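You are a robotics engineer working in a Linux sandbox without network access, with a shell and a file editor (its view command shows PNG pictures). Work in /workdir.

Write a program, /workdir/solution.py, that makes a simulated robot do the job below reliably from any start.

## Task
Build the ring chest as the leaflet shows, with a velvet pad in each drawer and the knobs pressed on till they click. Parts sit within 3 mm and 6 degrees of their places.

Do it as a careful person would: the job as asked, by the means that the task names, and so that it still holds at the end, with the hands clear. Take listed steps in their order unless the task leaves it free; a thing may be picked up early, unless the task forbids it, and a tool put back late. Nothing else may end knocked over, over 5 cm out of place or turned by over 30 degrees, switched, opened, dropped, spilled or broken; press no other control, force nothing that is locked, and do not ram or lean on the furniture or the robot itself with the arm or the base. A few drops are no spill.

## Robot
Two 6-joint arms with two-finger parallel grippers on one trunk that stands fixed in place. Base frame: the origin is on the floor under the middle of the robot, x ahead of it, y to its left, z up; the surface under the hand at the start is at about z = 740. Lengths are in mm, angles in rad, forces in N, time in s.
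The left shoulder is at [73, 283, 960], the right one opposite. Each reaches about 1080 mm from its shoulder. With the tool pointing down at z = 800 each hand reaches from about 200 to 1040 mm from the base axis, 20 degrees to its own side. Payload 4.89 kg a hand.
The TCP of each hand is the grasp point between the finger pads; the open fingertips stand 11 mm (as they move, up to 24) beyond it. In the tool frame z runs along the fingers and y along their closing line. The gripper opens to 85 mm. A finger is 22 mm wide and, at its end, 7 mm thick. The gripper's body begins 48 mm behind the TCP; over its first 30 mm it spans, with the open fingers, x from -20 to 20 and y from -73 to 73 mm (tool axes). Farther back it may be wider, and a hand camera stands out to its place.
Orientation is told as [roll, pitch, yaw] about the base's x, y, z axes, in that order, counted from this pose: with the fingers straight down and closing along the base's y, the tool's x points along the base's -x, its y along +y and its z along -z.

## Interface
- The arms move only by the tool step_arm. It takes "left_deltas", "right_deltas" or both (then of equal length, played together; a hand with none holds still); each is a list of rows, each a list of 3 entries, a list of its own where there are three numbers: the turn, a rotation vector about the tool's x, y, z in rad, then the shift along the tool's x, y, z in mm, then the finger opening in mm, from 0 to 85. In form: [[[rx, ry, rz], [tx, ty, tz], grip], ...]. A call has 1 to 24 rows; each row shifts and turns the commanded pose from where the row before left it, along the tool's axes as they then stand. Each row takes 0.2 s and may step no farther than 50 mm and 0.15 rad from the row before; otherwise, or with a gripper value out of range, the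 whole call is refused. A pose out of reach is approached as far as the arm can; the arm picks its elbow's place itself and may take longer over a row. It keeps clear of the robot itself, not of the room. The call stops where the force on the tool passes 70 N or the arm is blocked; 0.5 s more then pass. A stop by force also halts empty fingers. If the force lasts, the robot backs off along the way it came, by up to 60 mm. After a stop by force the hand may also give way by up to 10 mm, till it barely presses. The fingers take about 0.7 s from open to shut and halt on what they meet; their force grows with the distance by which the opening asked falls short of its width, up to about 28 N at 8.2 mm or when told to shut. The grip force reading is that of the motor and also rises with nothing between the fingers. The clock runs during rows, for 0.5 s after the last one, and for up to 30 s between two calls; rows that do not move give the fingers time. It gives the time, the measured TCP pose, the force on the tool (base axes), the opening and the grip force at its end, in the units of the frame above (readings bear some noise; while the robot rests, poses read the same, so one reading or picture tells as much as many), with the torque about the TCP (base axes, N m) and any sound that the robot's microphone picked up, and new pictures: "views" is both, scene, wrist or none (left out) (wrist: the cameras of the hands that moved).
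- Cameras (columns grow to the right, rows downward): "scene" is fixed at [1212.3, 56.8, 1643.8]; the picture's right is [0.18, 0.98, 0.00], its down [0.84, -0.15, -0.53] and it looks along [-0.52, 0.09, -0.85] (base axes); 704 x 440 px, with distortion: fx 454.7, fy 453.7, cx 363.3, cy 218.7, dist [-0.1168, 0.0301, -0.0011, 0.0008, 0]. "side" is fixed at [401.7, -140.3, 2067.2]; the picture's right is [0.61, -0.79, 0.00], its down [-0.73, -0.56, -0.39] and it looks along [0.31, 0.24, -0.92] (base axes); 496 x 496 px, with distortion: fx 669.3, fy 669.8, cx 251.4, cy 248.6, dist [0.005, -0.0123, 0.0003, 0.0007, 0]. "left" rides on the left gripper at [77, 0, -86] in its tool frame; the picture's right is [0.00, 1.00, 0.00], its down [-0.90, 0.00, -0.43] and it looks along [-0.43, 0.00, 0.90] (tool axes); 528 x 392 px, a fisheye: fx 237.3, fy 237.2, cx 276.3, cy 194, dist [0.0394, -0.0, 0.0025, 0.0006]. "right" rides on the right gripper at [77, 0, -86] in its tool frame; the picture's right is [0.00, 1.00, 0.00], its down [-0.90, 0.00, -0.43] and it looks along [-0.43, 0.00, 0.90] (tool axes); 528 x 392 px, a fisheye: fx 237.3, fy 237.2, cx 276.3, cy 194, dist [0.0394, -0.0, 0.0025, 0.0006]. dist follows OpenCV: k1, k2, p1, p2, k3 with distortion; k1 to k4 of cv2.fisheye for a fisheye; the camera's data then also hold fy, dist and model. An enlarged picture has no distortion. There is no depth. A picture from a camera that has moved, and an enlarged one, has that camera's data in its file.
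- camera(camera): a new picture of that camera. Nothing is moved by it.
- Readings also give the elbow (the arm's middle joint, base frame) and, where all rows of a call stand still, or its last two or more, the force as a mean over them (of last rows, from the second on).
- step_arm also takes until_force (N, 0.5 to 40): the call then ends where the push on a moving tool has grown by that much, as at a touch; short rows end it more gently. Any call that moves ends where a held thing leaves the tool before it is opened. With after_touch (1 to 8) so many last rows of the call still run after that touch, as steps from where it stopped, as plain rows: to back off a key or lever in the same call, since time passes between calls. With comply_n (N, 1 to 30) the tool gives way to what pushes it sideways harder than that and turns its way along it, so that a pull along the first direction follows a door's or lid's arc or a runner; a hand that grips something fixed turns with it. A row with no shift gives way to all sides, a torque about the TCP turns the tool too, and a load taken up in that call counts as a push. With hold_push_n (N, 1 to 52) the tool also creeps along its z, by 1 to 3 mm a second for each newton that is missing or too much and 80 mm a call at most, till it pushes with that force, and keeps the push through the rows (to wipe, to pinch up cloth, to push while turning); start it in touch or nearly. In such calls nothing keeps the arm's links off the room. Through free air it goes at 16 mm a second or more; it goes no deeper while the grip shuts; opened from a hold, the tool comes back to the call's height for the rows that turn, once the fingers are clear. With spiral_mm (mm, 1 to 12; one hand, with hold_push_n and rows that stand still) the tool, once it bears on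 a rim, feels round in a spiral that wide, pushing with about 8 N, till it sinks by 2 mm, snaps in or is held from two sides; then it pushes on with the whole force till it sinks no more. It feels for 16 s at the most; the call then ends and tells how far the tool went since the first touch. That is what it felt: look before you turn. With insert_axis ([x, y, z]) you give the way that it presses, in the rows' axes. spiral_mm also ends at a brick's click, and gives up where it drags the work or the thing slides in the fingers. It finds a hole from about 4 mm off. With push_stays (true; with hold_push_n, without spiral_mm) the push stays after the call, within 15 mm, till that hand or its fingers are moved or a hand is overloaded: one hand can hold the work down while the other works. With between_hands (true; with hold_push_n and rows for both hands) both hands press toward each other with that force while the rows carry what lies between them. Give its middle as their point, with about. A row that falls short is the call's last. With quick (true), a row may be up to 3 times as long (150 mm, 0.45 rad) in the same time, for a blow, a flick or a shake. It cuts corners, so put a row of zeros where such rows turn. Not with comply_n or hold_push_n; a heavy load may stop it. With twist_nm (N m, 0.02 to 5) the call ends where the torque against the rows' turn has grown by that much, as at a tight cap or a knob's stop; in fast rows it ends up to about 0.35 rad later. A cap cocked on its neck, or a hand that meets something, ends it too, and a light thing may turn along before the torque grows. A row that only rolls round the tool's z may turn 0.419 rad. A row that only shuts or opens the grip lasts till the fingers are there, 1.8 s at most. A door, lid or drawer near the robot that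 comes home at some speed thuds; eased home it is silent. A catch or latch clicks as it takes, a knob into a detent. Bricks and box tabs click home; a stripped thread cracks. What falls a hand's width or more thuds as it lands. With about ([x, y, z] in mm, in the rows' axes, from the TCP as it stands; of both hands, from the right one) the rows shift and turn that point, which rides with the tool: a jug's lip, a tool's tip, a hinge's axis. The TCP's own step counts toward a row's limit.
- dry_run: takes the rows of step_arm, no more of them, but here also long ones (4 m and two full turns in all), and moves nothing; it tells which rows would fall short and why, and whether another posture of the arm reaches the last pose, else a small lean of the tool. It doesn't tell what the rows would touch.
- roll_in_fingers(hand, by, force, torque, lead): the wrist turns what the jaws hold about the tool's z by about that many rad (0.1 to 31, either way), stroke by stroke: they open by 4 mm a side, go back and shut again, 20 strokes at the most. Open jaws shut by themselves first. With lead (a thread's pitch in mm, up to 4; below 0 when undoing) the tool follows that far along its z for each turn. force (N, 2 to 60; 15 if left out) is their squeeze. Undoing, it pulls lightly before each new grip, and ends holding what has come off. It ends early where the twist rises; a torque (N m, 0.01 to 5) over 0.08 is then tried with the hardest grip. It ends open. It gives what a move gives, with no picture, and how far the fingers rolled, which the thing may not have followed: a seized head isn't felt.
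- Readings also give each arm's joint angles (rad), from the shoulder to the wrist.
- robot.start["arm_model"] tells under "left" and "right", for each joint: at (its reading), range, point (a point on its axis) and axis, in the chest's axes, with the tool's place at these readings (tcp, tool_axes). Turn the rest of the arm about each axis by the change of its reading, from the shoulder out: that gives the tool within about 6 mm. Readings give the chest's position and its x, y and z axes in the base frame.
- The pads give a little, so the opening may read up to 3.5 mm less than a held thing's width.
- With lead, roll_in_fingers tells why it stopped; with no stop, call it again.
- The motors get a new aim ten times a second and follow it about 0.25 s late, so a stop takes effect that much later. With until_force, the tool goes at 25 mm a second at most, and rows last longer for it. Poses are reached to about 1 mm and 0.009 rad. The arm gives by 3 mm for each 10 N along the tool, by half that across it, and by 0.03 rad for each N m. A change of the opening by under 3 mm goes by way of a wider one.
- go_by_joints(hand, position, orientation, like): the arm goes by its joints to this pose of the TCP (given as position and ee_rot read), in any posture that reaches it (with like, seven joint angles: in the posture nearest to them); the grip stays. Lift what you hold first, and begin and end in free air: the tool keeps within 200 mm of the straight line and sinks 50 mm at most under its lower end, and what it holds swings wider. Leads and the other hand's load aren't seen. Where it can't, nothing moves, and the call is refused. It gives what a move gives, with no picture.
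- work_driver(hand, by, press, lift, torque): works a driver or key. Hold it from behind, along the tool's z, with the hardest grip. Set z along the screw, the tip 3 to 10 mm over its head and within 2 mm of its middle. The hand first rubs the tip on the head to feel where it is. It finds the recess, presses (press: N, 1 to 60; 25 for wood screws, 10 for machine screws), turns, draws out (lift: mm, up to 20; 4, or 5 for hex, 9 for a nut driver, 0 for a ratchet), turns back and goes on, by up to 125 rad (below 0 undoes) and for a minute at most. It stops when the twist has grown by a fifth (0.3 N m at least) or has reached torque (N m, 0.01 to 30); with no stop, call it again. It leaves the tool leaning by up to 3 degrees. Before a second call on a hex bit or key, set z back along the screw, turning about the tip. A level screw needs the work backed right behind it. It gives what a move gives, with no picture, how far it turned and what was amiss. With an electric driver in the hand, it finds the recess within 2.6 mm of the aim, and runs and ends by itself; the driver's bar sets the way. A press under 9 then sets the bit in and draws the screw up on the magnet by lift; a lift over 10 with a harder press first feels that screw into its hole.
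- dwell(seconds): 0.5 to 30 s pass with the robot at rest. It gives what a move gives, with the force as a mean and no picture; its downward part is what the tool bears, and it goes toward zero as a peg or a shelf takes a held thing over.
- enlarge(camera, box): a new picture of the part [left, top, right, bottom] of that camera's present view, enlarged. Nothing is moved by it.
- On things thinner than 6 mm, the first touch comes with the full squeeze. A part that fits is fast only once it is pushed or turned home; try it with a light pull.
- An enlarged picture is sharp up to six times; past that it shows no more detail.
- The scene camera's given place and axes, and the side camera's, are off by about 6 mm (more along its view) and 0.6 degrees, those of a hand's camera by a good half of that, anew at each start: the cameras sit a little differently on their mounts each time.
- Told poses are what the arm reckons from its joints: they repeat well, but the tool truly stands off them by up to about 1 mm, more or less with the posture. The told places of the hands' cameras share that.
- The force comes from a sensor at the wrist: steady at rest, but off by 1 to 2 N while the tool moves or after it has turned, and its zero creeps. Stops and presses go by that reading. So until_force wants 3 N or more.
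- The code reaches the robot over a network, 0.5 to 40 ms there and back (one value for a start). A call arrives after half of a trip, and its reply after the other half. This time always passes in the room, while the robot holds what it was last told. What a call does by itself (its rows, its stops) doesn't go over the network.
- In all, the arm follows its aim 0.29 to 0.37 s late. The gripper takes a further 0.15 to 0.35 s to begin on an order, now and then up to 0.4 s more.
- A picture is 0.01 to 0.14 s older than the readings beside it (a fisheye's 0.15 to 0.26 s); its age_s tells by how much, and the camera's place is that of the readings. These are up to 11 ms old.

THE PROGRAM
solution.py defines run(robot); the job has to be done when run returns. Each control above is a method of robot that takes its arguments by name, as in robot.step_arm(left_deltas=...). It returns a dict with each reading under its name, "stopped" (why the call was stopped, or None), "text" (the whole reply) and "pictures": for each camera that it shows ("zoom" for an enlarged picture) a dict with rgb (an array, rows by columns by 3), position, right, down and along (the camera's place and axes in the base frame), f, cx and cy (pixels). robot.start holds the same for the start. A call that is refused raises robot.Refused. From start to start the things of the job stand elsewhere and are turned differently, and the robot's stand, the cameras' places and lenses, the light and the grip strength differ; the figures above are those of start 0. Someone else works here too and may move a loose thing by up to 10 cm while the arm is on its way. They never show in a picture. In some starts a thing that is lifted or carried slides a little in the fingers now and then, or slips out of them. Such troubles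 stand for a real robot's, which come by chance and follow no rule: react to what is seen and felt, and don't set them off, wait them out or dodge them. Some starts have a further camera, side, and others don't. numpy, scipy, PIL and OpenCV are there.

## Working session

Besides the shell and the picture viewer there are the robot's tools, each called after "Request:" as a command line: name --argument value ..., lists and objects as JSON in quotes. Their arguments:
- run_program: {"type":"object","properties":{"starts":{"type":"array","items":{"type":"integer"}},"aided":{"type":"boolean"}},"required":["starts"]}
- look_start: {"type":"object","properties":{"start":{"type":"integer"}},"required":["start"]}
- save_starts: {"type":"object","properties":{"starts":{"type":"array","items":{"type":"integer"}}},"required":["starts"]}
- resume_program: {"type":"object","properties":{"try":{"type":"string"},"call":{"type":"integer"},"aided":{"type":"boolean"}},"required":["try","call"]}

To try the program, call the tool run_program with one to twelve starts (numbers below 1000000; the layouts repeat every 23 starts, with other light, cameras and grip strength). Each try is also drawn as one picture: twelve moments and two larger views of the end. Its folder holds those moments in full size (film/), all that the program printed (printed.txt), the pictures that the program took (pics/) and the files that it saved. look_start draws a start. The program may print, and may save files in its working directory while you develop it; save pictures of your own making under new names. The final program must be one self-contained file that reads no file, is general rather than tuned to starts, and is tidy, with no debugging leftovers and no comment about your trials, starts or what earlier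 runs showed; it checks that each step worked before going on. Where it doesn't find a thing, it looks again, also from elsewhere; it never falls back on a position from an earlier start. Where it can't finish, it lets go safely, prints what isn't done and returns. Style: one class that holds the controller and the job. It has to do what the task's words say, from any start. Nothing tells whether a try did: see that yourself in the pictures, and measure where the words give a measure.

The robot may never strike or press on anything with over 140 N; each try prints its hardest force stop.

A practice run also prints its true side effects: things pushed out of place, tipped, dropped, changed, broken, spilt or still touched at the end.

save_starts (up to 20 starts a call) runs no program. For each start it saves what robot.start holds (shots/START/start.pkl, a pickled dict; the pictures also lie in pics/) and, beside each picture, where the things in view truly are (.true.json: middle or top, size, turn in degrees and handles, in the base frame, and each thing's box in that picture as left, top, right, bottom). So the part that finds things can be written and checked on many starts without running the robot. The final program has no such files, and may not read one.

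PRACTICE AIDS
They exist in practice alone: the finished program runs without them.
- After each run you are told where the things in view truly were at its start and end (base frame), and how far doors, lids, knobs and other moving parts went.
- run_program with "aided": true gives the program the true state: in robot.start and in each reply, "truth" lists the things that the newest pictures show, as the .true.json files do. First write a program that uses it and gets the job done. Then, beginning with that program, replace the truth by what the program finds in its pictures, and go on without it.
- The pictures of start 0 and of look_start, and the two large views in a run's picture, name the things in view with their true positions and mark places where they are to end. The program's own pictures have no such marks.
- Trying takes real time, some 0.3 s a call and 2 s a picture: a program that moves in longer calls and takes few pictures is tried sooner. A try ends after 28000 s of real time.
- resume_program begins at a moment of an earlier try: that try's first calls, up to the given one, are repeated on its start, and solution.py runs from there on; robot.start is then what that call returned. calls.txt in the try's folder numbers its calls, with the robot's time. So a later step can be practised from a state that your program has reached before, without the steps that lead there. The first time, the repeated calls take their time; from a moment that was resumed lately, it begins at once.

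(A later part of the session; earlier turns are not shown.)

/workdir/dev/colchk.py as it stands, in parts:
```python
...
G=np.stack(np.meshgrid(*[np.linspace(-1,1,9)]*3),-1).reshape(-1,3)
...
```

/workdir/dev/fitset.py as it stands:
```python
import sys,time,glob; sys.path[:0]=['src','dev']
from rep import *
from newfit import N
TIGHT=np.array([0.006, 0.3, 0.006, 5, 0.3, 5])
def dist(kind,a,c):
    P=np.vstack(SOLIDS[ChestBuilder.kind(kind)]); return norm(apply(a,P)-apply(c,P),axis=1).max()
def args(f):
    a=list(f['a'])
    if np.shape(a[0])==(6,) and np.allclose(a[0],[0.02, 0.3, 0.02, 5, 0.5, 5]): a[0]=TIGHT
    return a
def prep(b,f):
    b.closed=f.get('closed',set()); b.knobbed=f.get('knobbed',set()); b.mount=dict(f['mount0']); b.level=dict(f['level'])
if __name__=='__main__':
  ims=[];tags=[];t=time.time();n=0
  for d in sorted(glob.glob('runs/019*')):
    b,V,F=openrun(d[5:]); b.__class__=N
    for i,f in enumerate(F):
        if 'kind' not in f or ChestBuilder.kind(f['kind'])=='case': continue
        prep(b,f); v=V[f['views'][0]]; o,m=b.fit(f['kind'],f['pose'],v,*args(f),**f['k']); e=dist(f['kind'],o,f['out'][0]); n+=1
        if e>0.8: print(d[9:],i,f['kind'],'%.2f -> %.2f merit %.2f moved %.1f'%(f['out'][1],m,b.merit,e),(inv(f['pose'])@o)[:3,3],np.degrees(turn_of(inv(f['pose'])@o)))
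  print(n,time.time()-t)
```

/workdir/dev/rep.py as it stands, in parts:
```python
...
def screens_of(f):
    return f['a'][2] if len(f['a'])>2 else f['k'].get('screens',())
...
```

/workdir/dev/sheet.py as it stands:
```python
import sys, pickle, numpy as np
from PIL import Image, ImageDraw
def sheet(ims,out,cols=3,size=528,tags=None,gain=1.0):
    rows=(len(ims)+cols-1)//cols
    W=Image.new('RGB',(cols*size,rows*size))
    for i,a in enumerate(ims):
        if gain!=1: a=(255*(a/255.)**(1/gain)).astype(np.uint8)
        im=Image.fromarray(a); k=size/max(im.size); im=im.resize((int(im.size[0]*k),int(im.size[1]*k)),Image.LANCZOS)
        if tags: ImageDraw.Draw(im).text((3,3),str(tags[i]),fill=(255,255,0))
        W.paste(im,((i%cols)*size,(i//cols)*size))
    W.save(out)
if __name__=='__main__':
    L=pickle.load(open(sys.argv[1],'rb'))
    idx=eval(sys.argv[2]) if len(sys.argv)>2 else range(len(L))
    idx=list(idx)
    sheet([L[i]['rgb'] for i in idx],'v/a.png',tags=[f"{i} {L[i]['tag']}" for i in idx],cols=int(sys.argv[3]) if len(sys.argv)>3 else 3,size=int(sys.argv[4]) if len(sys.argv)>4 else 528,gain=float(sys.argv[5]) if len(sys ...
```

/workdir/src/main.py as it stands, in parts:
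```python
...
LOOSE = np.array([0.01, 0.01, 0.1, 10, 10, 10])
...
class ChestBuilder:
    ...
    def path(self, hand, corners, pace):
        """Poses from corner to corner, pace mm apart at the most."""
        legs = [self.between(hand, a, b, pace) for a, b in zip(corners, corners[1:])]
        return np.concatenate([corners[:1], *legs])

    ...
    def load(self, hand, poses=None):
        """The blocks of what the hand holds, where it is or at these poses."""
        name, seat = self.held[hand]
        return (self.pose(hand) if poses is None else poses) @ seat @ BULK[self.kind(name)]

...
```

```bash
cd /workdir; cat dev/wrap.py; cat dev/rep.py; cat dev/colchk.py; cat dev/mk.sh; ls runs | tail -50; du -sh runs; df -h . | tail -1
```

```text
import pickle, time, traceback, copy
np.set_printoptions(precision=2, suppress=True, linewidth=200)
class Spy:
    def __init__(s, r): s.r=r; s.start=r.start; s.Refused=r.Refused; s.n=0; s.t=0
    def __getattr__(s, k):
        f=getattr(s.r,k)
        def g(**a):
            rep=f(**a); s.n+=1; s.t=rep.get('t',s.t)
            odd=[l for l in rep['text'].split('\n') if l and not l.startswith(('t:','left_','right_','chest','1.','picture','left joints','right joints')) and 'cx and cy' not in l]
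            odd=[l for l in odd if 'changed by as much as was asked' not in l]
            if odd: print(f'   #{s.n} t={s.t}',k,'STOP' if rep['stopped'] else '',' | '.join(odd)[:400])
            return rep
        return g
class Dev(ChestBuilder):
    def __init__(s, r):
        s.scores={}; s.states={}; s.moves=[]; s.skip=False; s.views=[]; s.fits=[]; s.quiet=False; super().__init__(Spy(r))
    def say(s,*a): print(f'#{s.robot.n} t={s.robot.t}',*a)
    def look(s,*a,**k):
        v=super().look(*a,**k); v['id']=len(s.views); s.views.append({**v,'smooth':None,'rgb':cv2.imencode('.png',v['rgb'])[1]}); return v
    def interpret(s,views):
        s.quiet=True; ok=super().interpret(views); s.quiet=False
        s.say('survey',[v['id'] for v in views][::len(views)-1],' '.join(f"{n.replace(' ','')}({c[0]:.0f},{c[1]:.0f},{c[3]:.0f})" for n,p in s.parts.items() for c in [coordinates(p)]),s.filled-s.shelved or '')
        s.fits.append(dict(survey=[v['id'] for v in views],parts=dict(s.parts),mount=dict(s.mount),level=dict(s.level),filled=set(s.filled),shelved=set(s.shelved),knobbed=set(s.knobbed)))
        return ok
    def fit(s,kind,pose,view,*a,**k):
        m=dict(s.mount); out=super().fit(kind,pose,view,*a,**k); views=[view]
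        if not s.quiet:
            d=inv(np.reshape(pose,(-1,4,4))[0])@out[0]; s.say(f'  fit{len(s.fits)}',kind,[v['id'] for v in views],'match %.2f'%out[1],'d',d[:3,3],np.degrees(turn_of(d)))
            s.fits.append(dict(kind=kind,pose=pose,views=[v['id'] for v in views],a=a,k=k,out=out,mount0=m,hold=s.hold,closed=set(s.closed),knobbed=set(s.knobbed),mount=dict(s.mount),level=dict(s.level)))
        return out
    def standing_out(s,c,v):
        p=super().standing_out(c,v); s.say('  proud %.1f'%p,c); return p
    def solve_mount(s,h,n,v):
        m=s.mount[h]; super().solve_mount(h,n,v); d=inv(m)@s.mount[h]; s.say('  mount',s.mount[h][:3,3],d[:3,3],np.degrees(turn_of(d)),'level %.2f'%s.level[h])
    def take_step(s):
        s.states[s.robot.n]=copy.deepcopy({k:v for k,v in s.__dict__.items() if k not in ('robot','views','fits','states','edges','t0','moves')})
        s.say('=====',s.steps_left()[0][0],round(time.time()-s.t0)); super().take_step()
    def survey(s):
        if s.skip: s.skip=False
        else: super().survey()
    def move(s,h,c,*a,**k):
        st=s.aim[h]; rec=dict(n=s.robot.n,hand=h,start=st,corners=c,held=dict(s.held),parts=dict(s.parts),op0=s.opening[h]); s.moves.append(rec)
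        r=super().move(h,c,*a,**k); rec.update(op=s.opening[h],end=s.pose(h),force=r[h+'_force'])
        if 'until_force' in k: s.say('   touch',h,'short',(inv(c[-1])@s.pose(h))[:3,3],'F',r[h+'_force'],bool(r['stopped']),r[OTHER[h]+'_force'] if s.hold else '')
        return r
    def press(s,h,way,force,**k):
        t=s.robot.t; p=s.pose(h); super().press(h,way,force,**k)
        if 'spiral_mm' in k: s.say('   spiral',(inv(s.parts['case'])[:3,:3]@(s.pose(h)-p)[:3,3]),'%.1f s'%(s.robot.t-t),s.reading[h+'_force'],s.reading['stopped'])
    def share(s,v,c,b):
        x=super().share(v,c,b)
        if x<.93: s.say('    share',c,v['hand'],'%.2f'%x)
        return x
    def pick(s,h,n,p,g):
        s.say('pick',h,n,coordinates(p@g)); r=super().pick(h,n,p,g); s.say('    lifted, width',s.reading[h+'_gripper_width'],r); return r
    def put_down(s,h,p,*a,**k): s.say('put',h,coordinates(p)); return super().put_down(h,p,*a,**k)
    def settle(s,h,goal,back,*a,**k):
        n=s.robot.n; super().settle(h,goal,back,*a,**k); e=inv(goal)@s.pose(h)@s.held[h][1]; s.say('  settled',s.robot.n-n,e[:3,3],np.degrees(turn_of(e)))
def run(robot):
    if robot.start['t']>0:
        L=pickle.load(open('/workdir/runs/%s/log.pkl'%RESUME[0],'rb')); now=robot.start; robot.start=L['start']
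        d=Dev(robot); d.__dict__.update(L['states'][RESUME[1]]); d.skip=True; d.robot.n=RESUME[1]
    else: d=Dev(robot)
    d.t0=time.time()
    try: d.run()
    except Exception: print(traceback.format_exc())
    pickle.dump(dict(views=d.views,fits=d.fits,states=d.states,moves=d.moves,start=robot.start),open('log.pkl','wb'))
    print(' '*3000)
    print('END',len(d.lined),len(d.closed),len(d.knobbed),round(time.time()-d.t0))
import sys,pickle; sys.path[:0]=['src','dev']
from main import *
from show import draw,classes
from sheet import sheet
np.set_printoptions(precision=2,suppress=True,linewidth=160)
class R: Refused=ZeroDivisionError
def openrun(d):
    import glob
    d=glob.glob(f'runs/{d}')[0]; L=pickle.load(open(d+'/log.pkl','rb'))
    for v in L['views']: v['rgb']=cv2.imdecode(v['rgb'],1); v['smooth']=cv2.GaussianBlur(v['rgb'].astype(np.float32),(0,0),.8)
    r=R(); r.start=pickle.load(open('shots/0/start.pkl','rb')); b=ChestBuilder(r); b.scores={}
    return b,L['views'],L['fits']
def screens_of(f):
    return f['a'][2] if len(f['a'])>2 else f['k'].get('screens',())
def refit(b,V,f):
    b.hold=f.get('hold',0); b.closed=f.get('closed',set()); b.knobbed=f.get('knobbed',set()); b.mount=dict(f['mount0']); b.level=dict(f['level']); return b.fit(f['kind'],f['pose'],V[f['views'][0]],*f['a'],**f['k'])
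if __name__=='__main__':
    b,V,F=openrun(sys.argv[1]); ims=[]; tags=[]; args=sys.argv[2:]; again='re' in args
    up=2
    for a in args:
        if a=='re': continue
        if a[0]=='v': ims.append((255*(V[int(a[1:])]['rgb']/255.)**.75).astype(np.uint8)); tags.append(a); continue
        f=F[int(a)]; b.mount=dict(f['mount']); b.level=dict(f['level']); out=f['out']; b.hold=f.get('hold',0); b.closed=f.get('closed',set()); b.knobbed=f.get('knobbed',set())
        if again: out=refit(b,V,f); print(a,out[1],(inv(f['out'][0])@out[0])[:3,3])
        for i in f['views']: ims.append(draw(b,V[i],f['kind'],out[0],screens=screens_of(f),up=up)); tags.append(f"fit{a} v{i} {out[1]:.2f}")
    n=len(ims); sheet(ims,'v/a.png',min(n,2 if n<5 else 3 if n<10 else 4),{1:1056,2:800,3:700,4:700}.get(n,528 if n<10 else 400),tags)
import re,sys,glob,pickle
sys.path[:0]=['src','dev']
from rep import *
from multiprocessing import Pool
def load(d):
    b,V,F=openrun(d.split('/')[1]); log=pickle.load(open(d+'/log.pkl','rb')); st=log['states'][min(log['states'])]
    b.tint=st['tint']
    if 'gain' in st:
        for v in V: v['smooth']=v['smooth']*np.float32(st['gain'][v['hand']])
    return b,V,F,log
def setup(b,f):
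    b.mount=dict(f['mount0']); b.level=dict(f['level']); b.hold=f.get('hold',0); b.closed=f.get('closed',set()); b.knobbed=f.get('knobbed',set())
G=np.stack(np.meshgrid(*[np.linspace(-1,1,9)]*3),-1).reshape(-1,3)
def share(b,v,mask,pts,scr):
    pts=pts[~hidden(b.camera(v)[:3,3],pts,scr)]
    s=b.sample(v,mask,pts,np.nan); return np.nanmean(s) if np.isfinite(s).any() else -1, np.isfinite(s).sum()
def one(d):
    b,V,F,log=load(d); out=[]
    for i,f in enumerate(F):
        if 'kind' not in f or len(f['a'])<2: continue
        fr=np.array(f['a'][0]); v=V[f['views'][0]]; k=b.kind(f['kind']); setup(b,f)
        tag=next((n for n,x in dict(table=ON_TABLE,up=UPRIGHT,nudged=NUDGED,slot=IN_SLOT,stud=IN_SLOT/4).items() if np.allclose(fr,x)),None)
        if not tag or k=='knob': continue
        b.classify(v); P=f['out'][0]
        if tag in('slot','stud'):
            pts=apply(P@block(-39,-39,-24,24,5,25),G); s=share(b,v,v['colours'][f['kind']],pts,v['screens'])
        else:
            pts=apply(P@swell(BULK[k],-1.5)[k=='case'and 1 or 0],G) if k!='case' else apply(P@block(-42,36,-31,31,2,108),G)
            s=share(b,v,v['solid'],pts,v['screens'])
        out.append((d[5:],i,f['kind'].split()[0],tag,f['out'][1],*s))
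    return out
if __name__=='__main__':
    ds=[d for d in sorted(sum([glob.glob('runs/'+a) for a in sys.argv[1:]],[])) if glob.glob(d+'/log.pkl') and '=====' in open(d+'/printed.txt').read()]
    with Pool(2) as p: R=sum(p.map(one,ds),[])
    for key in sorted({r[2:4] for r in R}):
        X=sorted([r for r in R if r[2:4]==key and r[4]>=.4],key=lambda r:r[5])
        good=[r for r in X if r[0]!='033_start67']
        print(key,len(X),'median %.2f'%np.median([r[5] for r in X]),'minmatch %.2f'%min(r[4] for r in good),[(r[0],r[1],round(float(r[4]),2),round(float(r[5]),2),int(r[6])) for r in good[:4]])
        print('      67:',[(r[1],round(float(r[5]),2)) for r in X if r[0]=='033_start67'][:30:3])
cat /workdir/src/main.py /workdir/dev/wrap.py $1 > /workdir/solution.py
025_start40
025_start41
025_start42
025_start43
025_start44
025_start45
025_start46
025_start47
025_start48
025_start49
025_start51
030_start48
031_start41
031_start44
031_start52
031_start53
031_start54
031_start55
031_start56
031_start57
031_start58
031_start59
031_start60
031_start61
032_start54
033_start62
033_start63
033_start64
033_start65
033_start66
033_start67
033_start68
033_start69
033_start70
033_start71
033_start72
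033_start73
034_start67
035_start74
035_start75
035_start76
035_start77
035_start78
035_start79
035_start80
035_start81
035_start82
035_start83
035_start84
035_start85
6.0G	runs
/dev/vda        252G  8.1G   74G  10% /
```

```bash
cd /workdir; head -60 runs/035_start79/printed.txt | cut -c1-220; grep -h "  mount" runs/03[135]_*/printed.txt | cut -c1-160 | head -80
```

```text
#10 t=17.3 survey [0, 3] case(809,-191,-72) green(684,114,-10) cream(817,364,-9) pink(940,277,-4) pad0(672,-225,15) pad1(896,-32,-4) pad2(919,-252,83) knob0(760,-39,0) knob1(929,-103,0) knob2(753,141,-0) 
#19 t=39.0   fit1 drawer [4] match 0.93 d [ 0.63  2.45 -3.61] [-0.15 -0.01  0.22]
#19 t=39.0   fit2 drawer [5] match 0.89 d [-0.28 -0.37 -4.37] [ 0.02 -0.11  0.12]
#19 t=39.0   fit3 drawer [6] match 0.86 d [-0.5 -3.2 -3.4] [ 0.02 -0.01  0.22]
#19 t=39.0   fit4 drawer [7] match 0.98 d [-2.95  0.18 -2.01] [-0.05  0.03  0.2 ]
#19 t=39.0   mount [-74.58  -0.34  90.48] [-0.84  4.64 -1.08] [ 0.03  0.34 -0.24] level 739.94
#28 t=58.0   fit5 pad [8] match 0.69 d [-1.34 -1.46 -3.07] [-0.09  0.25  0.06]
#28 t=58.0   fit6 pad [9] match 0.85 d [-1.48 -0.49 -2.76] [-0.17  0.06  0.  ]
#28 t=58.0   fit7 pad [10] match 0.78 d [-3.22 -0.63 -3.12] [ 0.11 -0.04  0.11]
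#28 t=58.0   fit8 pad [11] match 0.49 d [ 0.11 -0.67 -3.12] [-0.07 -0.13  0.15]
#28 t=58.0   mount [-79.12  -2.96  82.71] [-3.62 -3.29  1.74] [-0.3   0.81 -0.76] level 734.25
#38 t=77.7 survey [12, 15] case(807,-191,-72) green(686,113,-10) cream(821,364,-8) pink(945,280,-4) pad0(675,-228,16) pad1(897,-30,-3) pad2(920,-250,84) knob0(761,-40,-0) knob1(757,141,-0) knob2(929,-99,-0) 
#38 t=77.7 ===== the pad in the green drawer 106
#38 t=77.7 pick left pad 1 [892.91 -30.16 769.2   -2.56  12.    -0.  ]
#42 t=90.5   fit10 pad 1 [16] match 0.82 d [ 0.53 -2.3   0.31] [ 0.  -0.  -0.9]
#44 t=94.0    touch left short [-0.94 -0.14 -0.37] F [-0.3, -0.3, 0.3] False 
#46 t=97.2     lifted, width 18.0 True
#48 t=102.8   fit11 pad [17] match 0.83 d [ 0.86 -0.14 -0.13] [ 0.13 -0.07  0.1 ]
#48 t=102.8   fit12 green [17] match 0.77 d [-0.76 -0.46 -0.14] [0.   0.   0.08]
#50 t=110.0   settled 2 [ 0.32 -0.09  0.39] [ 0.13 -0.39 -0.02]
#51 t=110.0   fit13 pad [18] match 0.87 d [-0.25  0.01  0.43] [0.09 0.   0.15]
#52 t=113.3    touch left short [-0.75  0.02  0.96] F [0.0, 0.2, 2.7] False 
#55 t=116.4   fit14 green [19] match 0.85 d [ 0.11  0.29 -0.1 ] [ 0.    0.   -0.01]
#55 t=116.4   fit15 pad [19] match 0.69 d [-0.17 -0.3   0.56] [-0.34  0.23  0.18]
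#66 t=137.7 survey [20, 23] case(807,-191,-72) green(686,113,-10) cream(821,364,-8) pink(945,279,-3) pad0(676,-227,16) pad1(920,-250,84) knob0(761,-40,0) knob1(757,141,-0) knob2(934,-98,-0) {'green'}
#66 t=137.7 ===== the green drawer in the case 188
#69 t=148.7   fit17 case [24] match 0.96 d [1.4  2.51 0.51] [ 0.08 -0.16 -0.86]
#69 t=148.7 pick left green [659.09 117.74 764.87  -9.79  25.     0.  ]
#72 t=153.6   fit18 green [25] match 0.90 d [-0.56  0.14  0.18] [ 0.  -0.   0.1]
#74 t=157.3    touch left short [ 0.25  0.44 -0.36] F [1.6, 0.4, 0.2] False 
#76 t=160.5     lifted, width 58.0 True
#81 t=178.7    touch right short [ 1.69 -0.04 10.25] F [0.1, -0.3, 1.1] True [0.1, 0.8, -2.0]
#83 t=182.4   fit19 case [26] match 0.72 d [-0.52 -0.76 -0.29] [-0.    0.    0.57]
Trouble: the case has been moved
#86 t=191.4 put left [685.26 113.37 740.12  -9.69   0.     0.  ]
#89 t=203.7    touch left short [ 0.55 -0.    0.82] F [-1.0, 1.2, 2.4] False 
#102 t=227.4 survey [27, 30] case(807,-191,-72) green(683,111,-8) cream(821,364,-8) pink(945,279,-3) pad0(676,-228,16) pad1(920,-250,84) knob0(761,-40,-0) knob1(934,-99,-0) knob2(757,140,-0) {'green'}
#102 t=227.4 ===== the green drawer in the case 290
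#105 t=238.2   fit21 case [31] match 0.98 d [1.21 2.28 0.29] [ 0.05 -0.13 -0.85]
#105 t=238.2 pick right green [655.77 114.76 758.87  -8.47  25.    -0.  ]
#109 t=249.7   fit22 green [32] match 0.83 d [ 2.51  3.47 -0.27] [-0.   -0.   -0.02]
#111 t=253.2    touch right short [ 0.54 -0.24 -0.45] F [1.2, -0.3, 0.1] False 
#113 t=256.2     lifted, width 58.4 True
#113 t=256.2 put right [680.   120.   739.94  -8.47  -0.     0.  ]
#115 t=259.9    touch right short [ 0.02  0.14 -0.39] F [-0.3, 0.6, 1.1] False 
#119 t=269.1 pick left green [653.2  123.99 764.94  -8.47  25.    -0.  ]
#122 t=274.2   fit23 green [33] match 0.90 d [-0.75  0.15  0.02] [ 0.   -0.   -0.91]
#124 t=277.9    touch left short [-0.06  0.21  0.07] F [-0.1, -0.2, 0.3] False 
#126 t=281.1     lifted, width 58.0 True
#131 t=299.6    touch right short [ 2.18  0.04 10.77] F [0.2, 0.6, 1.0] True [-1.5, 0.2, -1.6]
#133 t=303.4   fit24 case [34] match 0.73 d [-0.16 -0.61 -0.27] [-0.    0.    0.64]
Trouble: the case has been moved
#136 t=312.4 put left [679.28 120.26 739.96  -9.38   0.     0.  ]
#139 t=325.1    touch left short [ 0.43 -0.3   1.17] F [-0.3, 0.0, 3.1] False 
#152 t=349.4 survey [35, 38] case(807,-191,-72) green(676,117,-8) cream(821,364,-8) pink(945,279,-3) pad0(675,-228,16) pad1(920,-250,84) knob0(761,-40,0) knob1(757,140,-0) knob2(933,-100,0) {'green'}
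#152 t=349.4 ===== the green drawer in the case 416
#155 t=360.4   fit26 case [39] match 0.99 d [1.05 2.36 0.4 ] [ 0.04 -0.13 -1.1 ]
#155 t=360.4 pick right green [649.45 121.03 758.84  -8.35  25.    -0.  ]
#159 t=372.0   fit27 green [40] match 0.87 d [ 2.58  3.25 -0.51] [-0.   -0.   -0.06]
#161 t=375.7    touch right short [-0.16  0.04  0.58] F [0.7, 1.2, -0.3] False 
#19 t=40.5   mount [-79.49   0.99  93.76] [ 1.49  0.68 -6.73] [-0.36  0.03  0.09] level 740.02 rms 0.094
#28 t=59.8   mount [-75.06   2.13  83.2 ] [2.03 0.99 3.13] [0.45 0.19 0.18] level 738.71 rms 0.192
#19 t=40.6   mount [-79.29   1.6   83.8 ] [ 1.9  -3.02  3.11] [-0.51 -0.16  0.32] level 740.17 rms 0.057
#28 t=60.0   mount [-75.76   4.05  78.01] [ 3.56 -1.93  6.93] [0.11 0.01 0.03] level 739.25 rms 0.045
#19 t=40.9   mount [-73.08  -4.31  78.56] [-3.68 -0.41  9.26] [-0.24 -0.11  0.2 ] level 740.48 rms 0.074
#28 t=60.0   mount [-80.53   0.96  87.4 ] [ 1.27 -2.18 -2.92] [-0.06  0.11 -0.35] level 739.46 rms 0.057
#19 t=39.6   mount [-73.67   0.4   80.25] [-0.76 -0.87  8.17] [-0.06 -0.04  0.39] level 740.58 rms 0.115
#46 t=97.9   mount [-80.55  -3.55  88.75] [-3.49 -2.58 -4.72] [-0.12  0.41 -0.18] level 739.22 rms 0.091
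#19 t=38.2   mount [-75.42  -2.49  85.94] [-1.43  0.85  2.35] [-0.05  0.15 -0.04] level 740.13 rms 0.080
#28 t=56.6   mount [-77.71   2.64  85.05] [ 2.34 -0.35  0.22] [-0.1  -0.26  0.02] level 739.52 rms 0.046
#19 t=40.4   mount [-76.64  -2.08  88.48] [-2.68  1.39  0.19] [-0.29  0.16  0.02] level 739.80 rms 0.049
#46 t=98.4   mount [-82.2    2.13  92.7 ] [  1.32  -2.02 -10.16] [ 0.08 -0.32  0.37] level 740.18 rms 0.070
#19 t=40.0   mount [-78.47  -0.07  88.8 ] [ 0.44 -0.64 -1.86] [-0.09 -0.06  0.56] level 739.32 rms 0.100
#28 t=58.6   mount [-77.39  -2.55  84.89] [-2.4  -0.3   0.64] [ 0.25  0.4  -0.06] level 739.18 rms 0.082
#19 t=39.1   mount [-75.62  -5.54  84.13] [-5.28  0.27  3.84] [-0.16  0.41  0.15] level 739.91 rms 0.040
#28 t=58.0   mount [-75.1    2.84  90.35] [ 2.64  4.3  -3.21] [-0.   -0.17  0.75] level 741.33 rms 0.191
#19 t=39.9   mount [-80.08  -3.9   89.61] [-3.93 -3.03 -3.41] [ 0.36  0.14 -0.09] level 739.38 rms 0.074
#28 t=58.4   mount [-77.22  -3.83  87.61] [-3.62  0.04 -2.21] [-0.36  0.53 -0.94] level 739.70 rms 0.115
#19 t=39.1   mount [-76.47   0.95  82.31] [ 1.45 -1.84  4.87] [-0.15  0.18 -0.01] level 740.53 rms 0.036
#28 t=57.7   mount [-77.34  -5.88  89.14] [-5.16  1.59 -3.18] [-0.14  1.15 -1.85] level 739.44 rms 0.134
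#19 t=39.9   mount [-80.83   0.37  90.15] [-0.37 -2.58 -3.95] [0.06 0.38 0.01] level 739.76 rms 0.039
#28 t=58.0   mount [-74.15  -0.62  82.6 ] [-0.84  0.31  3.96] [0.06 0.07 0.21] level 739.57 rms 0.156
#19 t=40.8   mount [-80.33   0.8   88.37] [ 0.2  -2.19 -2.22] [-0.08  0.08  0.39] level 739.06 rms 0.070
#28 t=60.1   mount [-76.89  -2.49  83.37] [-3.19 -1.18  1.8 ] [-0.11  0.07 -0.03] level 739.79 rms 0.081
#19 t=39.6   mount [-77.22   1.65  88.55] [ 1.44 -1.19 -1.23] [-0.06 -0.16 -0.29] level 740.47
#28 t=59.4   mount [-79.69   1.53  85.69] [ 2.13 -2.67 -1.6 ] [-0.2   0.59 -0.25] level 739.90
#38 t=77.9   mount [-75.58   1.93  84.47] [ 2.46 -0.35  2.69] [ 0.31  0.03 -0.03] level 740.86
#47 t=95.8   mount [-77.92   1.74  85.42] [ 1.79 -0.91 -0.17] [-0.07  0.24 -0.01] level 740.36
#19 t=38.6   mount [-76.11  -1.37  86.51] [-1.07  0.98  2.34] [-0.19  0.49  0.01] level 739.83
#28 t=57.9   mount [-74.5   -2.3   80.31] [-2.84  0.08  5.9 ] [ 0.29  0.18 -0.15] level 739.52
#19 t=41.1   mount [-83.24   0.9   86.26] [ 0.19 -6.29 -1.99] [ 0.05 -0.02  0.  ] level 739.99
#28 t=61.4   mount [-78.82   4.41  90.54] [ 4.11 -0.64 -5.67] [-0.09  0.11  0.12] level 739.77
#19 t=38.8   mount [-76.99   1.12  84.48] [ 0.41 -1.47  2.42] [ 0.   -0.2   0.04] level 740.12
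#28 t=58.0   mount [-80.01  -3.92  85.32] [-3.84 -3.87 -1.14] [-0.23  0.32  0.09] level 739.69
#19 t=39.1   mount [-80.25   0.25  89.94] [ 1.   -2.74 -3.45] [-0.12 -0.53  0.24] level 739.49
#28 t=58.1   mount [-73.87  -4.79  80.67] [-4.14  0.84  5.75] [ 0.02  0.71 -0.54] level 740.26
#38 t=78.8   mount [-77.81   0.58  87.21] [ 0.18 -1.89 -0.25] [ 0.08 -0.   -0.18] level 739.58
#47 t=97.6   mount [-80.47  -0.97  86.23] [-1.06 -3.72 -2.36] [ 0.04  0.04 -0.11] level 739.20
#19 t=39.4   mount [-72.62  -2.24  82.93] [-1.59  1.35  5.99] [-0.19  0.02  0.09] level 741.16
#28 t=58.4   mount [-75.63   0.94  86.77] [ 1.57  1.99 -0.2 ] [-0.17 -0.19  0.34] level 741.24
#19 t=39.7   mount [-77.1   -0.65  82.86] [-0.65 -3.08  3.89] [ 0.01 -0.    0.38] level 739.92
#28 t=57.5   mount [-81.46  -0.36  92.57] [  0.39  -1.65 -13.61] [-0.16 -0.22  0.35] level 740.40
#19 t=40.5   mount [-79.85  -1.02  93.37] [-0.73 -0.72 -6.96] [-0.07  0.13  0.19] level 739.66
#28 t=59.3   mount [-79.21   1.57  93.65] [ 2.18  1.27 -8.97] [-0.2   0.07  0.07] level 739.99
#19 t=39.1   mount [-81.38  -2.35  86.21] [-2.29 -5.68 -1.07] [-0.07  0.21  0.33] level 740.13
#28 t=57.6   mount [-75.76  -0.05  83.41] [ 0.83 -0.32  2.39] [-0.31  0.29 -0.37] level 739.98
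#19 t=38.4   mount [-77.09  -2.37  86.35] [-3.25 -1.31  1.4 ] [ 0.23 -0.14  0.19] level 740.98
#28 t=57.0   mount [-72.49  -0.31  85.01] [-0.04  2.79  1.92] [ 0.05 -0.2   0.37] level 739.75
#19 t=37.7   mount [-74.97   0.57  85.2 ] [-0.23  1.39  3.43] [-0.26 -0.41 -0.86] level 738.80
#28 t=57.5   mount [-71.31   0.91  82.66] [-0.    3.51  5.15] [ 0.13  0.27 -0.79] level 739.36
#19 t=39.3   mount [-74.44   1.78  86.94] [2.53 2.21 2.06] [ 0.06 -0.04 -0.07] level 740.80
#28 t=57.8   mount [-76.59   2.88  86.5 ] [ 2.63  1.29 -0.6 ] [ 0.17 -0.18  0.17] level 740.17
#19 t=39.3   mount [-77.5   -1.56  82.83] [-1.36 -1.83  4.3 ] [ 0.06  0.06 -0.18] level 739.72
#28 t=58.9   mount [-75.89   1.29  84.25] [0.98 0.51 1.74] [-0.06 -0.41  0.53] level 739.58
#19 t=40.1   mount [-75.18   2.25  84.01] [ 3.15 -0.56  4.26] [-0.19 -0.46 -0.09] level 740.02
#28 t=58.4   mount [-78.31  -2.77  91.78] [-2.16  1.96 -6.08] [-0.22  0.59 -0.63] level 738.67
#19 t=39.5   mount [-74.51   0.33  86.37] [-0.53  2.06  2.82] [ 0.22 -0.18  0.13] level 740.09
#28 t=58.3   mount [-80.14  -1.57  89.95] [-2.15 -1.27 -5.32] [-0.1  -0.03  0.09] level 739.57
#19 t=39.0   mount [-74.58  -0.34  90.48] [-0.84  4.64 -1.08] [ 0.03  0.34 -0.24] level 739.94
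#28 t=58.0   mount [-79.12  -2.96  82.71] [-3.62 -3.29  1.74] [-0.3   0.81 -0.76] level 734.25
#19 t=38.0   mount [-77.66  -1.74  83.  ] [-2.15 -3.39  3.26] [ 0.15 -0.02  0.07] level 739.83
#46 t=93.3   mount [-77.26  -3.08  87.95] [-2.93 -0.04 -2.17] [-0.45  0.33 -0.17] level 739.54
#19 t=38.0   mount [-75.36  -0.87  81.45] [-2.1  -1.57  6.17] [ 0.12 -0.41  0.36] level 740.17
#46 t=91.4   mount [-77.68  -2.45  85.42] [-2.55 -1.68 -0.6 ] [-0.22 -0.03  0.57] level 740.02
#19 t=39.3   mount [-74.55   0.29  83.62] [0.79 1.14 5.17] [-0.06  0.31 -0.51] level 739.69
#28 t=57.6   mount [-72.81   2.13  85.83] [1.92 4.64 1.69] [ 0.21  0.27 -0.4 ] level 740.55
#19 t=38.1   mount [-78.1   -3.63  90.02] [-3.95 -0.8  -3.17] [0.33 0.01 0.06] level 739.25
#28 t=55.4   mount [-72.09   2.1   75.59] [ 2.75 -0.7  10.99] [0.17 0.31 0.51] level 739.47
#19 t=38.2   mount [-76.89   3.68  95.11] [ 4.68  2.66 -8.28] [ 0.23 -0.32  0.11] level 740.06
#28 t=56.6   mount [-74.93  -1.06  85.43] [-0.5   2.1   0.87] [ 0.01  0.25 -0.12] level 739.74
#19 t=38.5   mount [-72.9    3.57  83.87] [2.75 2.24 4.62] [ 0.13 -0.14 -0.  ] level 740.91
#28 t=57.5   mount [-75.22  -0.13  86.66] [-0.22  1.52 -0.23] [-0.52  0.04  0.01] level 740.16
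```

```bash
cd /workdir; ls runs/035_start79 runs/035_start79/pics | head -30; ls runs | tr '\n' ' '; ls dev; ls shots | tr '\n' ' '
```

```text
runs/035_start79:
calls.txt
film
film.png
log.pkl
pics
printed.txt
solution.py

runs/035_start79/pics:
000_left.json
000_left.png
000_right.json
000_right.png
000_scene.json
000_scene.png
000_side.json
000_side.png
004_zoom.json
004_zoom.png
006_zoom.json
006_zoom.png
010_zoom.json
010_zoom.png
013_zoom.json
013_zoom.png
017_zoom.json
017_zoom.png
020_zoom.json
020_zoom.png
003_start6 004_start6 005_start6 006_start6 007_start6 008_start6 009_start0 009_start1 009_start10 009_start11 009_start2 009_start3 009_start4 009_start5 009_start6 009_start7 009_start8 009_start9 010_start12 010_start13 010_start14 010_start15 010_start16 010_start17 010_start18 010_start19 010_start20 010_start21 010_start22 010_start7 011_start1 012_start8 013_start8 014_start8 015_start8 016_start8 017_start8 018_start8 019_start0 019_start1 019_start10 019_start2 019_start3 019_start8 020_start2 020_start27 020_start28 020_start29 020_start3 020_start30 020_start32 020_start34 020_start35 020_start36 020_start37 020_start38 021_start29 022_start29 023_start29 024_start29 025_start39 025_start40 025_start41 025_start42 025_start43 025_start44 025_start45 025_start46 025_start47 025_start48 025_start49 025_start51 030_start48 031_start41 031_start44 031_start52 031_start53 031_start54 031_start55 031_start56 031_start57 031_start58 031_start59 031_start60 031_start61 032_start54 033_start62 033_start63 033_start64 033_start65 033_start66 033_start67 033_start68 033_start69 033_start70 033_start71 033_start72 033_start73 034_start67 035_start74 035_start75 035_start76 035_start77 035_start78 035_start79 035_start80 035_start81 035_start82 035_start83 035_start84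 035_start85 ba.pkl
ba.py
cmp.py
col.py
colchk.py
drift.py
e1.py
e2.py
e3.py
e4.py
e5.py
e6.py
e7.py
e8.py
ed.py
falsefit.py
fit.py
fitset.py
fuzz.py
grip.py
ins.py
ins2.py
knobs.py
lib.py
main_019.py
main_020.py
main_025.py
main_031.py
main_033.py
main_034.py
main_035.py
mk.sh
mktruth.py
mock.py
mockall.sh
newfit.py
regress.py
regsurvey.py
rep.py
resurvey.py
same.py
sheet.py
show.py
slips.py
squash.py
surv.py
tune.py
wrap.py
0 1 10 1000 1001 1002 1003 1004 1005 1006 1007 1008 1009 1010 1011 1012 1013 1014 1015 1016 1017 1018 1019 1020 1021 1022 1023 1024 1025 1026 1027 1028 1029 1030 1031 1032 1033 1034 1035 1036 1037 1038 1039 1040 1041 1042 1043 1044 1045 1046 1047 1048 1049 1050 1051 1052 1053 1054 1055 1056 1057 1058 1059 1060 1061 1062 1063 1064 1065 1066 1067 1068 1069 1070 1071 1072 1073 1074 1075 1076 1077 1078 1079 11 12 13 14 15 16 17 18 19 2 20 21 22 3 4 5 6 7 8 9 
```

```bash
cd /workdir; cat dev/mktruth.py | head -30; python3 - <<'E'
import json,glob
for s in (10,1022,1045,1068):
    t=json.load(open(glob.glob(f'shots/{s}/pics/*scene*.true.json')[0])) if glob.glob(f'shots/{s}/pics/*scene*.true.json') else None
    print(s,s%23,json.dumps(t)[:900])
E
ls shots/10 shots/10/pics
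```

```text
from fitset import *
NEW={'start10:7','start2:2','start1:50','start1:51','start2:11','start8:52'}; DROP={'start0:7','start1:87','start10:67','start2:12','start3:6','start8:53','start8:54','start8:55','start8:56'}
out=[]
for d in sorted(glob.glob('runs/019*')):
    b,V,F=openrun(d[5:]); b.__class__=N; b.ST=0; b.STAY=0
    for i,f in enumerate(F):
        k=f'{d[9:]}:{i}'
        if 'kind' not in f or k in DROP or ChestBuilder.kind(f['kind'])=='case' or len(f['a'])>3: continue
        if f['kind']=='drawer' and i%5: continue
        prep(b,f); v=V[f['views'][0]]
        T=b.fit(f['kind'],f['pose'],v,*args(f),**f['k'])[0] if k in NEW else f['out'][0]
        out.append((k,f,{a:c for a,c in v.items() if a!='smooth'},T))
pickle.dump(out,open('/tmp/truth.pkl','wb')); print(len(out))
10 10 {"time_s": 0.0, "things": [{"name": "ring chest case", "centre": [809.0, -191.0, 796.0], "size": [86.0, 87.0, 111.0], "yaw": -163.0, "tilt": 0, "foot_top_z": [740.0, 851.0], "box": [394, 243, 462, 339]}, {"name": "ring drawer", "centre": [682.0, 114.0, 755.0], "size": [58.0, 30.0, 84.0], "yaw": -100.0, "tilt": 90, "foot_top_z": [740.0, 770.0], "box": [354, 171, 401, 206]}, {"name": "velvet ring pad", "centre": [921.0, -253.0, 751.0], "size": [51.0, 71.0, 22.0], "yaw": 173.0, "tilt": 0, "foot_top_z": [740.0, 762.0], "box": [476, 331, 518, 379]}, {"name": "ring drawer", "centre": [818.0, 364.0, 755.0], "size": [58.0, 30.0, 84.0], "yaw": -98.0, "tilt": 90, "foot_top_z": [740.0, 770.0], "box": [433, 118, 472, 146]}, {"name": "velvet ring pad", "centre": [671.0, -227.0, 751.0], "size": [51.0, 71.0, 22.0], "yaw": -75.0, "tilt": 0, "foot_top_z": [740.0, 762.0], "box": [311, 305, 358, 335]}, {"n
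1022 10 {"time_s": 0.0, "things": [{"name": "ring chest case", "centre": [809.0, -191.0, 796.0], "size": [86.0, 87.0, 111.0], "yaw": -163.0, "tilt": 0, "foot_top_z": [740.0, 851.0], "box": [354, 133, 401, 204]}, {"name": "ring drawer", "centre": [682.0, 114.0, 755.0], "size": [58.0, 30.0, 84.0], "yaw": -100.0, "tilt": 90, "foot_top_z": [740.0, 770.0], "box": [317, 264, 376, 316]}, {"name": "velvet ring pad", "centre": [921.0, -253.0, 751.0], "size": [51.0, 71.0, 22.0], "yaw": 173.0, "tilt": 0, "foot_top_z": [740.0, 762.0], "box": [334, 149, 359, 171]}, {"name": "ring drawer", "centre": [818.0, 364.0, 755.0], "size": [58.0, 30.0, 84.0], "yaw": -98.0, "tilt": 90, "foot_top_z": [740.0, 770.0], "box": [145, 321, 211, 384]}, {"name": "velvet ring pad", "centre": [671.0, -227.0, 751.0], "size": [51.0, 71.0, 22.0], "yaw": -75.0, "tilt": 0, "foot_top_z": [740.0, 762.0], "box": [425, 189, 463, 212]}, {"n
1045 10 {"time_s": 0.0, "things": [{"name": "ring chest case", "centre": [809.0, -191.0, 796.0], "size": [86.0, 87.0, 111.0], "yaw": -163.0, "tilt": 0, "foot_top_z": [740.0, 851.0], "box": [385, 153, 421, 209]}, {"name": "ring drawer", "centre": [682.0, 114.0, 755.0], "size": [58.0, 30.0, 84.0], "yaw": -100.0, "tilt": 90, "foot_top_z": [740.0, 770.0], "box": [383, 274, 428, 318]}, {"name": "velvet ring pad", "centre": [921.0, -252.0, 751.0], "size": [51.0, 71.0, 22.0], "yaw": 173.0, "tilt": 0, "foot_top_z": [740.0, 762.0], "box": [361, 158, 388, 180]}, {"name": "ring drawer", "centre": [817.0, 365.0, 755.0], "size": [58.0, 30.0, 84.0], "yaw": -98.0, "tilt": 90, "foot_top_z": [740.0, 770.0], "box": [265, 344, 317, 396]}, {"name": "velvet ring pad", "centre": [671.0, -227.0, 751.0], "size": [51.0, 71.0, 22.0], "yaw": -75.0, "tilt": 0, "foot_top_z": [740.0, 762.0], "box": [442, 193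, 470, 210]}, {"n
1068 10 {"time_s": 0.0, "things": [{"name": "ring chest case", "centre": [809.0, -191.0, 796.0], "size": [86.0, 87.0, 111.0], "yaw": -163.0, "tilt": 0, "foot_top_z": [740.0, 851.0], "box": [370, 234, 440, 324]}, {"name": "ring drawer", "centre": [682.0, 114.0, 755.0], "size": [58.0, 30.0, 84.0], "yaw": -100.0, "tilt": 90, "foot_top_z": [740.0, 770.0], "box": [273, 169, 315, 204]}, {"name": "velvet ring pad", "centre": [921.0, -253.0, 751.0], "size": [51.0, 71.0, 22.0], "yaw": 173.0, "tilt": 0, "foot_top_z": [740.0, 762.0], "box": [454, 286, 494, 326]}, {"name": "ring drawer", "centre": [818.0, 364.0, 755.0], "size": [58.0, 30.0, 84.0], "yaw": -98.0, "tilt": 90, "foot_top_z": [740.0, 770.0], "box": [306, 86, 343, 114]}, {"name": "velvet ring pad", "centre": [671.0, -227.0, 751.0], "size": [51.0, 71.0, 22.0], "yaw": -75.0, "tilt": 0, "foot_top_z": [740.0, 762.0], "box": [310, 312, 361, 355]}, {"na
shots/10:
pics
start.pkl

shots/10/pics:
000_left.json
000_left.png
000_left.true.json
000_right.json
000_right.png
000_right.true.json
000_scene.json
000_scene.png
000_scene.true.json
000_side.json
000_side.png
000_side.true.json
```

```bash
cd /workdir; cat > dev/cal.py <<'E'
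import sys,glob,pickle,json
sys.path[:0]=['src','dev']
from colchk import *
def groups(d):
    b,V,F,log=load(d); G=[]; cur=[]
    for i,f in enumerate(F):
        if 'kind' in f and len(f['a'])>1 and np.shape(f['a'][0])==(6,) and np.allclose(f['a'][0],LOOSE):
            cur.append(f)
            if len(cur)==4: G.append(cur); cur=[]
        else: cur=[]
    out=[]
    for g in G:
        out.append(dict(run=d[5:],kind=g[0]['kind'],pose=g[0]['pose'],screens=screens_of(g[0]),mount=g[0]['mount0'],level=g[0]['level'],
                        views=[V[f['views'][0]] for f in g],fits=[f['out'] for f in g],hand=V[g[0]['views'][0]]['hand']))
    return out
if __name__=='__main__':
    ds=[d for a in ('025','031','033','035') for d in sorted(glob.glob(f'runs/{a}_*'))]
    with Pool(2) as p: R=sum(p.map(groups,ds),[])
    pickle.dump(R,open('/tmp/cal.pkl','wb'))
    for r in R: print(r['run'],r['hand'],r['kind'],np.array([f[1] for f in r['fits']]))
E
OMP_NUM_THREADS=1 python3 dev/cal.py | awk '{printf "%s | ", $0; if (NR%2==0) print ""}'
```

```text
multiprocessing.pool.RemoteTraceback: 
"""
Traceback (most recent call last):
  File "/workdir/dev/cal.py", line 5, in groups
    b,V,F,log=load(d); G=[]; cur=[]
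              ~~~~^^^
  File "/workdir/dev/colchk.py", line 6, in load
    b,V,F=openrun(d.split('/')[1]); log=pickle.load(open(d+'/log.pkl','rb')); st=log['states'][min(log['states'])]
                                                                                               ~~~^^^^^^^^^^^^^^^
ValueError: min() iterable argument is empty
"""

The above exception was the direct cause of the following exception:

Traceback (most recent call last):
  File "/workdir/dev/cal.py", line 18, in <module>
    with Pool(2) as p: R=sum(p.map(groups,ds),[])
                             ~~~~~^^^^^^^^^^^
ValueError: min() iterable argument is empty
```

```bash
cd /workdir; sed -i "s|for d in sorted(glob.glob(f'runs/{a}_\*'))\]|for d in sorted(glob.glob(f'runs/{a}_*')) if '=====' in open(d+'/printed.txt').read()]|" dev/cal.py; OMP_NUM_THREADS=1 python3 dev/cal.py | awk '{printf "%s | ", $0; if (NR%2==0) print ""}'
```

```text
025_start39 left drawer [0.89 0.81 0.85 0.9 ] | 025_start39 right pad [0.86 0.74 0.83 0.78] | 
025_start40 left drawer [0.94 0.87 0.81 0.88] | 025_start40 right pad [0.83 0.87 0.92 0.86] | 
025_start41 left drawer [0.73 0.69 0.62 0.92] | 025_start41 right pad [0.72 0.73 0.76 0.75] | 
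025_start42 left pad [0.77 0.81 0.8  0.85] | 025_start42 right pad [0.69 0.83 0.58 0.71] | 
025_start43 left drawer [0.79 0.79 0.76 0.88] | 025_start43 right pad [0.74 0.68 0.79 0.85] | 
025_start45 left drawer [0.9  0.83 0.85 0.92] | 025_start45 right pad [0.89 0.88 0.94 0.92] | 
025_start46 left pad [0.72 0.86 0.66 0.85] | 025_start46 right pad [0.89 0.76 0.81 0.87] | 
025_start47 left drawer [0.94 0.83 0.94 0.91] | 025_start47 right pad [0.82 0.91 0.76 0.84] | 
025_start48 left pad [0.89 0.88 0.85 0.82] | 025_start48 right pad [0.64 0.78 0.74 0.76] | 
025_start49 left drawer [0.93 0.92 0.93 0.95] | 025_start49 right pad [0.82 0.83 0.81 0.8 ] | 
025_start51 left drawer [0.88 0.9  0.81 0.85] | 025_start51 right drawer [0.77 0.88 0.95 0.99] | 
031_start41 left drawer [0.98 0.94 0.93 0.99] | 031_start41 right pad [0.74 0.76 0.8  0.77] | 
031_start44 left pad [0.92 0.73 0.94 0.88] | 031_start44 right pad [0.81 0.82 0.84 0.76] | 
031_start52 left drawer [0.95 0.89 0.88 0.89] | 031_start52 right pad [0.87 0.84 0.89 0.92] | 
031_start53 left drawer [0.86 0.85 0.89 0.9 ] | 031_start53 right pad [0.72 0.9  0.76 0.18] | 
031_start53 right pad [0.68 0.91 0.65 0.59] | 031_start54 left drawer [0.91 0.9  0.98 0.95] | 
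031_start54 right pad [0.92 0.75 0.96 0.96] | 031_start55 left drawer [0.97 0.88 0.92 0.9 ] | 
031_start55 right pad [0.63 0.89 0.73 0.64] | 031_start56 left drawer [0.93 0.9  0.89 0.99] | 
031_start56 right pad [0.78 0.88 0.85 0.84] | 031_start57 left drawer [0.76 0.76 0.84 0.91] | 
031_start57 right pad [0.87 0.87 0.82 0.9 ] | 031_start58 left drawer [0.81 0.83 0.86 0.95] | 
031_start58 right pad [0.83 0.93 0.79 0.84] | 031_start59 left drawer [0.95 0.89 0.84 0.93] | 
031_start59 right pad [0.66 0.62 0.7  0.74] | 031_start60 left drawer [0.94 0.9  0.93 1.  ] | 
031_start60 right pad [0.9  0.79 0.88 0.84] | 031_start61 left drawer [0.86 0.87 0.89 0.92] | 
031_start61 right pad [0.76 0.72 0.81 0.75] | 033_start62 left drawer [0.84 0.84 0.91 0.91] | 
033_start62 right pad [0.82 0.68 0.81 0.74] | 033_start63 left drawer [0.89 0.85 0.83 0.79] | 
033_start63 right pad [0.96 0.9  0.95 0.91] | 033_start64 left drawer [0.91 0.9  0.84 0.94] | 
033_start64 right pad [0.78 0.75 0.79 0.85] | 033_start65 left pad [0.77 0.8  0.77 0.82] | 
033_start65 right pad [0.61 0.83 0.53 0.7 ] | 033_start66 left drawer [0.86 0.83 0.82 0.81] | 
033_start66 right pad [0.75 0.86 0.8  0.83] | 033_start67 left pad [0.94 0.88 0.84 0.89] | 
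033_start67 right pad [0.88 0.82 0.84 0.76] | 033_start68 left drawer [0.95 0.8  0.8  0.81] | 
033_start68 right pad [0.53 0.81 0.81 0.92] | 033_start69 left pad [0.87 0.86 0.83 0.81] | 
033_start69 right pad [0.89 0.78 0.86 0.88] | 033_start70 left drawer [0.9  0.83 0.92 0.92] | 
033_start70 right pad [0.68 0.88 0.65 0.72] | 033_start71 left pad [0.87 0.89 0.77 0.69] | 
033_start71 right pad [0.67 0.86 0.88 0.68] | 033_start72 left drawer [0.84 0.86 0.85 0.98] | 
033_start72 right pad [0.78 0.79 0.71 0.75] | 033_start73 left drawer [0.88 0.87 0.91 0.92] | 
033_start73 right pad [0.76 0.8  0.79 0.81] | 035_start74 left drawer [0.91 0.84 0.73 0.84] | 
035_start74 right drawer [0.8  0.92 0.8  0.93] | 035_start75 left drawer [0.89 0.78 0.78 0.81] | 
035_start75 right pad [0.87 0.88 0.86 0.9 ] | 035_start76 left drawer [0.86 0.84 0.88 0.89] | 
035_start76 right pad [0.83 0.88 0.84 0.83] | 035_start77 left drawer [0.88 0.83 0.91 0.9 ] | 
035_start77 right pad [0.83 0.86 0.97 0.75] | 035_start78 left drawer [0.95 0.92 0.88 0.86] | 
035_start78 right pad [0.58 0.81 0.76 0.65] | 035_start79 left drawer [0.93 0.89 0.86 0.98] | 
035_start79 right pad [0.69 0.85 0.78 0.49] | 035_start80 left drawer [0.81 0.81 0.87 0.94] | 
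035_start80 right pad [0.85 0.83 0.89 0.93] | 035_start81 left drawer [0.8  0.79 0.82 0.88] | 
035_start81 right pad [0.8  0.79 0.61 0.84] | 035_start82 left drawer [0.97 0.9  0.82 0.86] | 
035_start82 right pad [0.76 0.89 0.77 0.85] | 035_start83 left drawer [0.96 0.91 0.96 1.  ] | 
035_start83 right pad [0.85 0.77 0.85 0.79] | 035_start84 left drawer [0.82 0.85 0.9  0.92] | 
035_start84 right pad [0.65 0.8  0.73 0.74] | 035_start85 left drawer [0.89 0.82 0.85 0.92] | 
035_start85 right pad [0.8  0.78 0.75 0.77] | 
```

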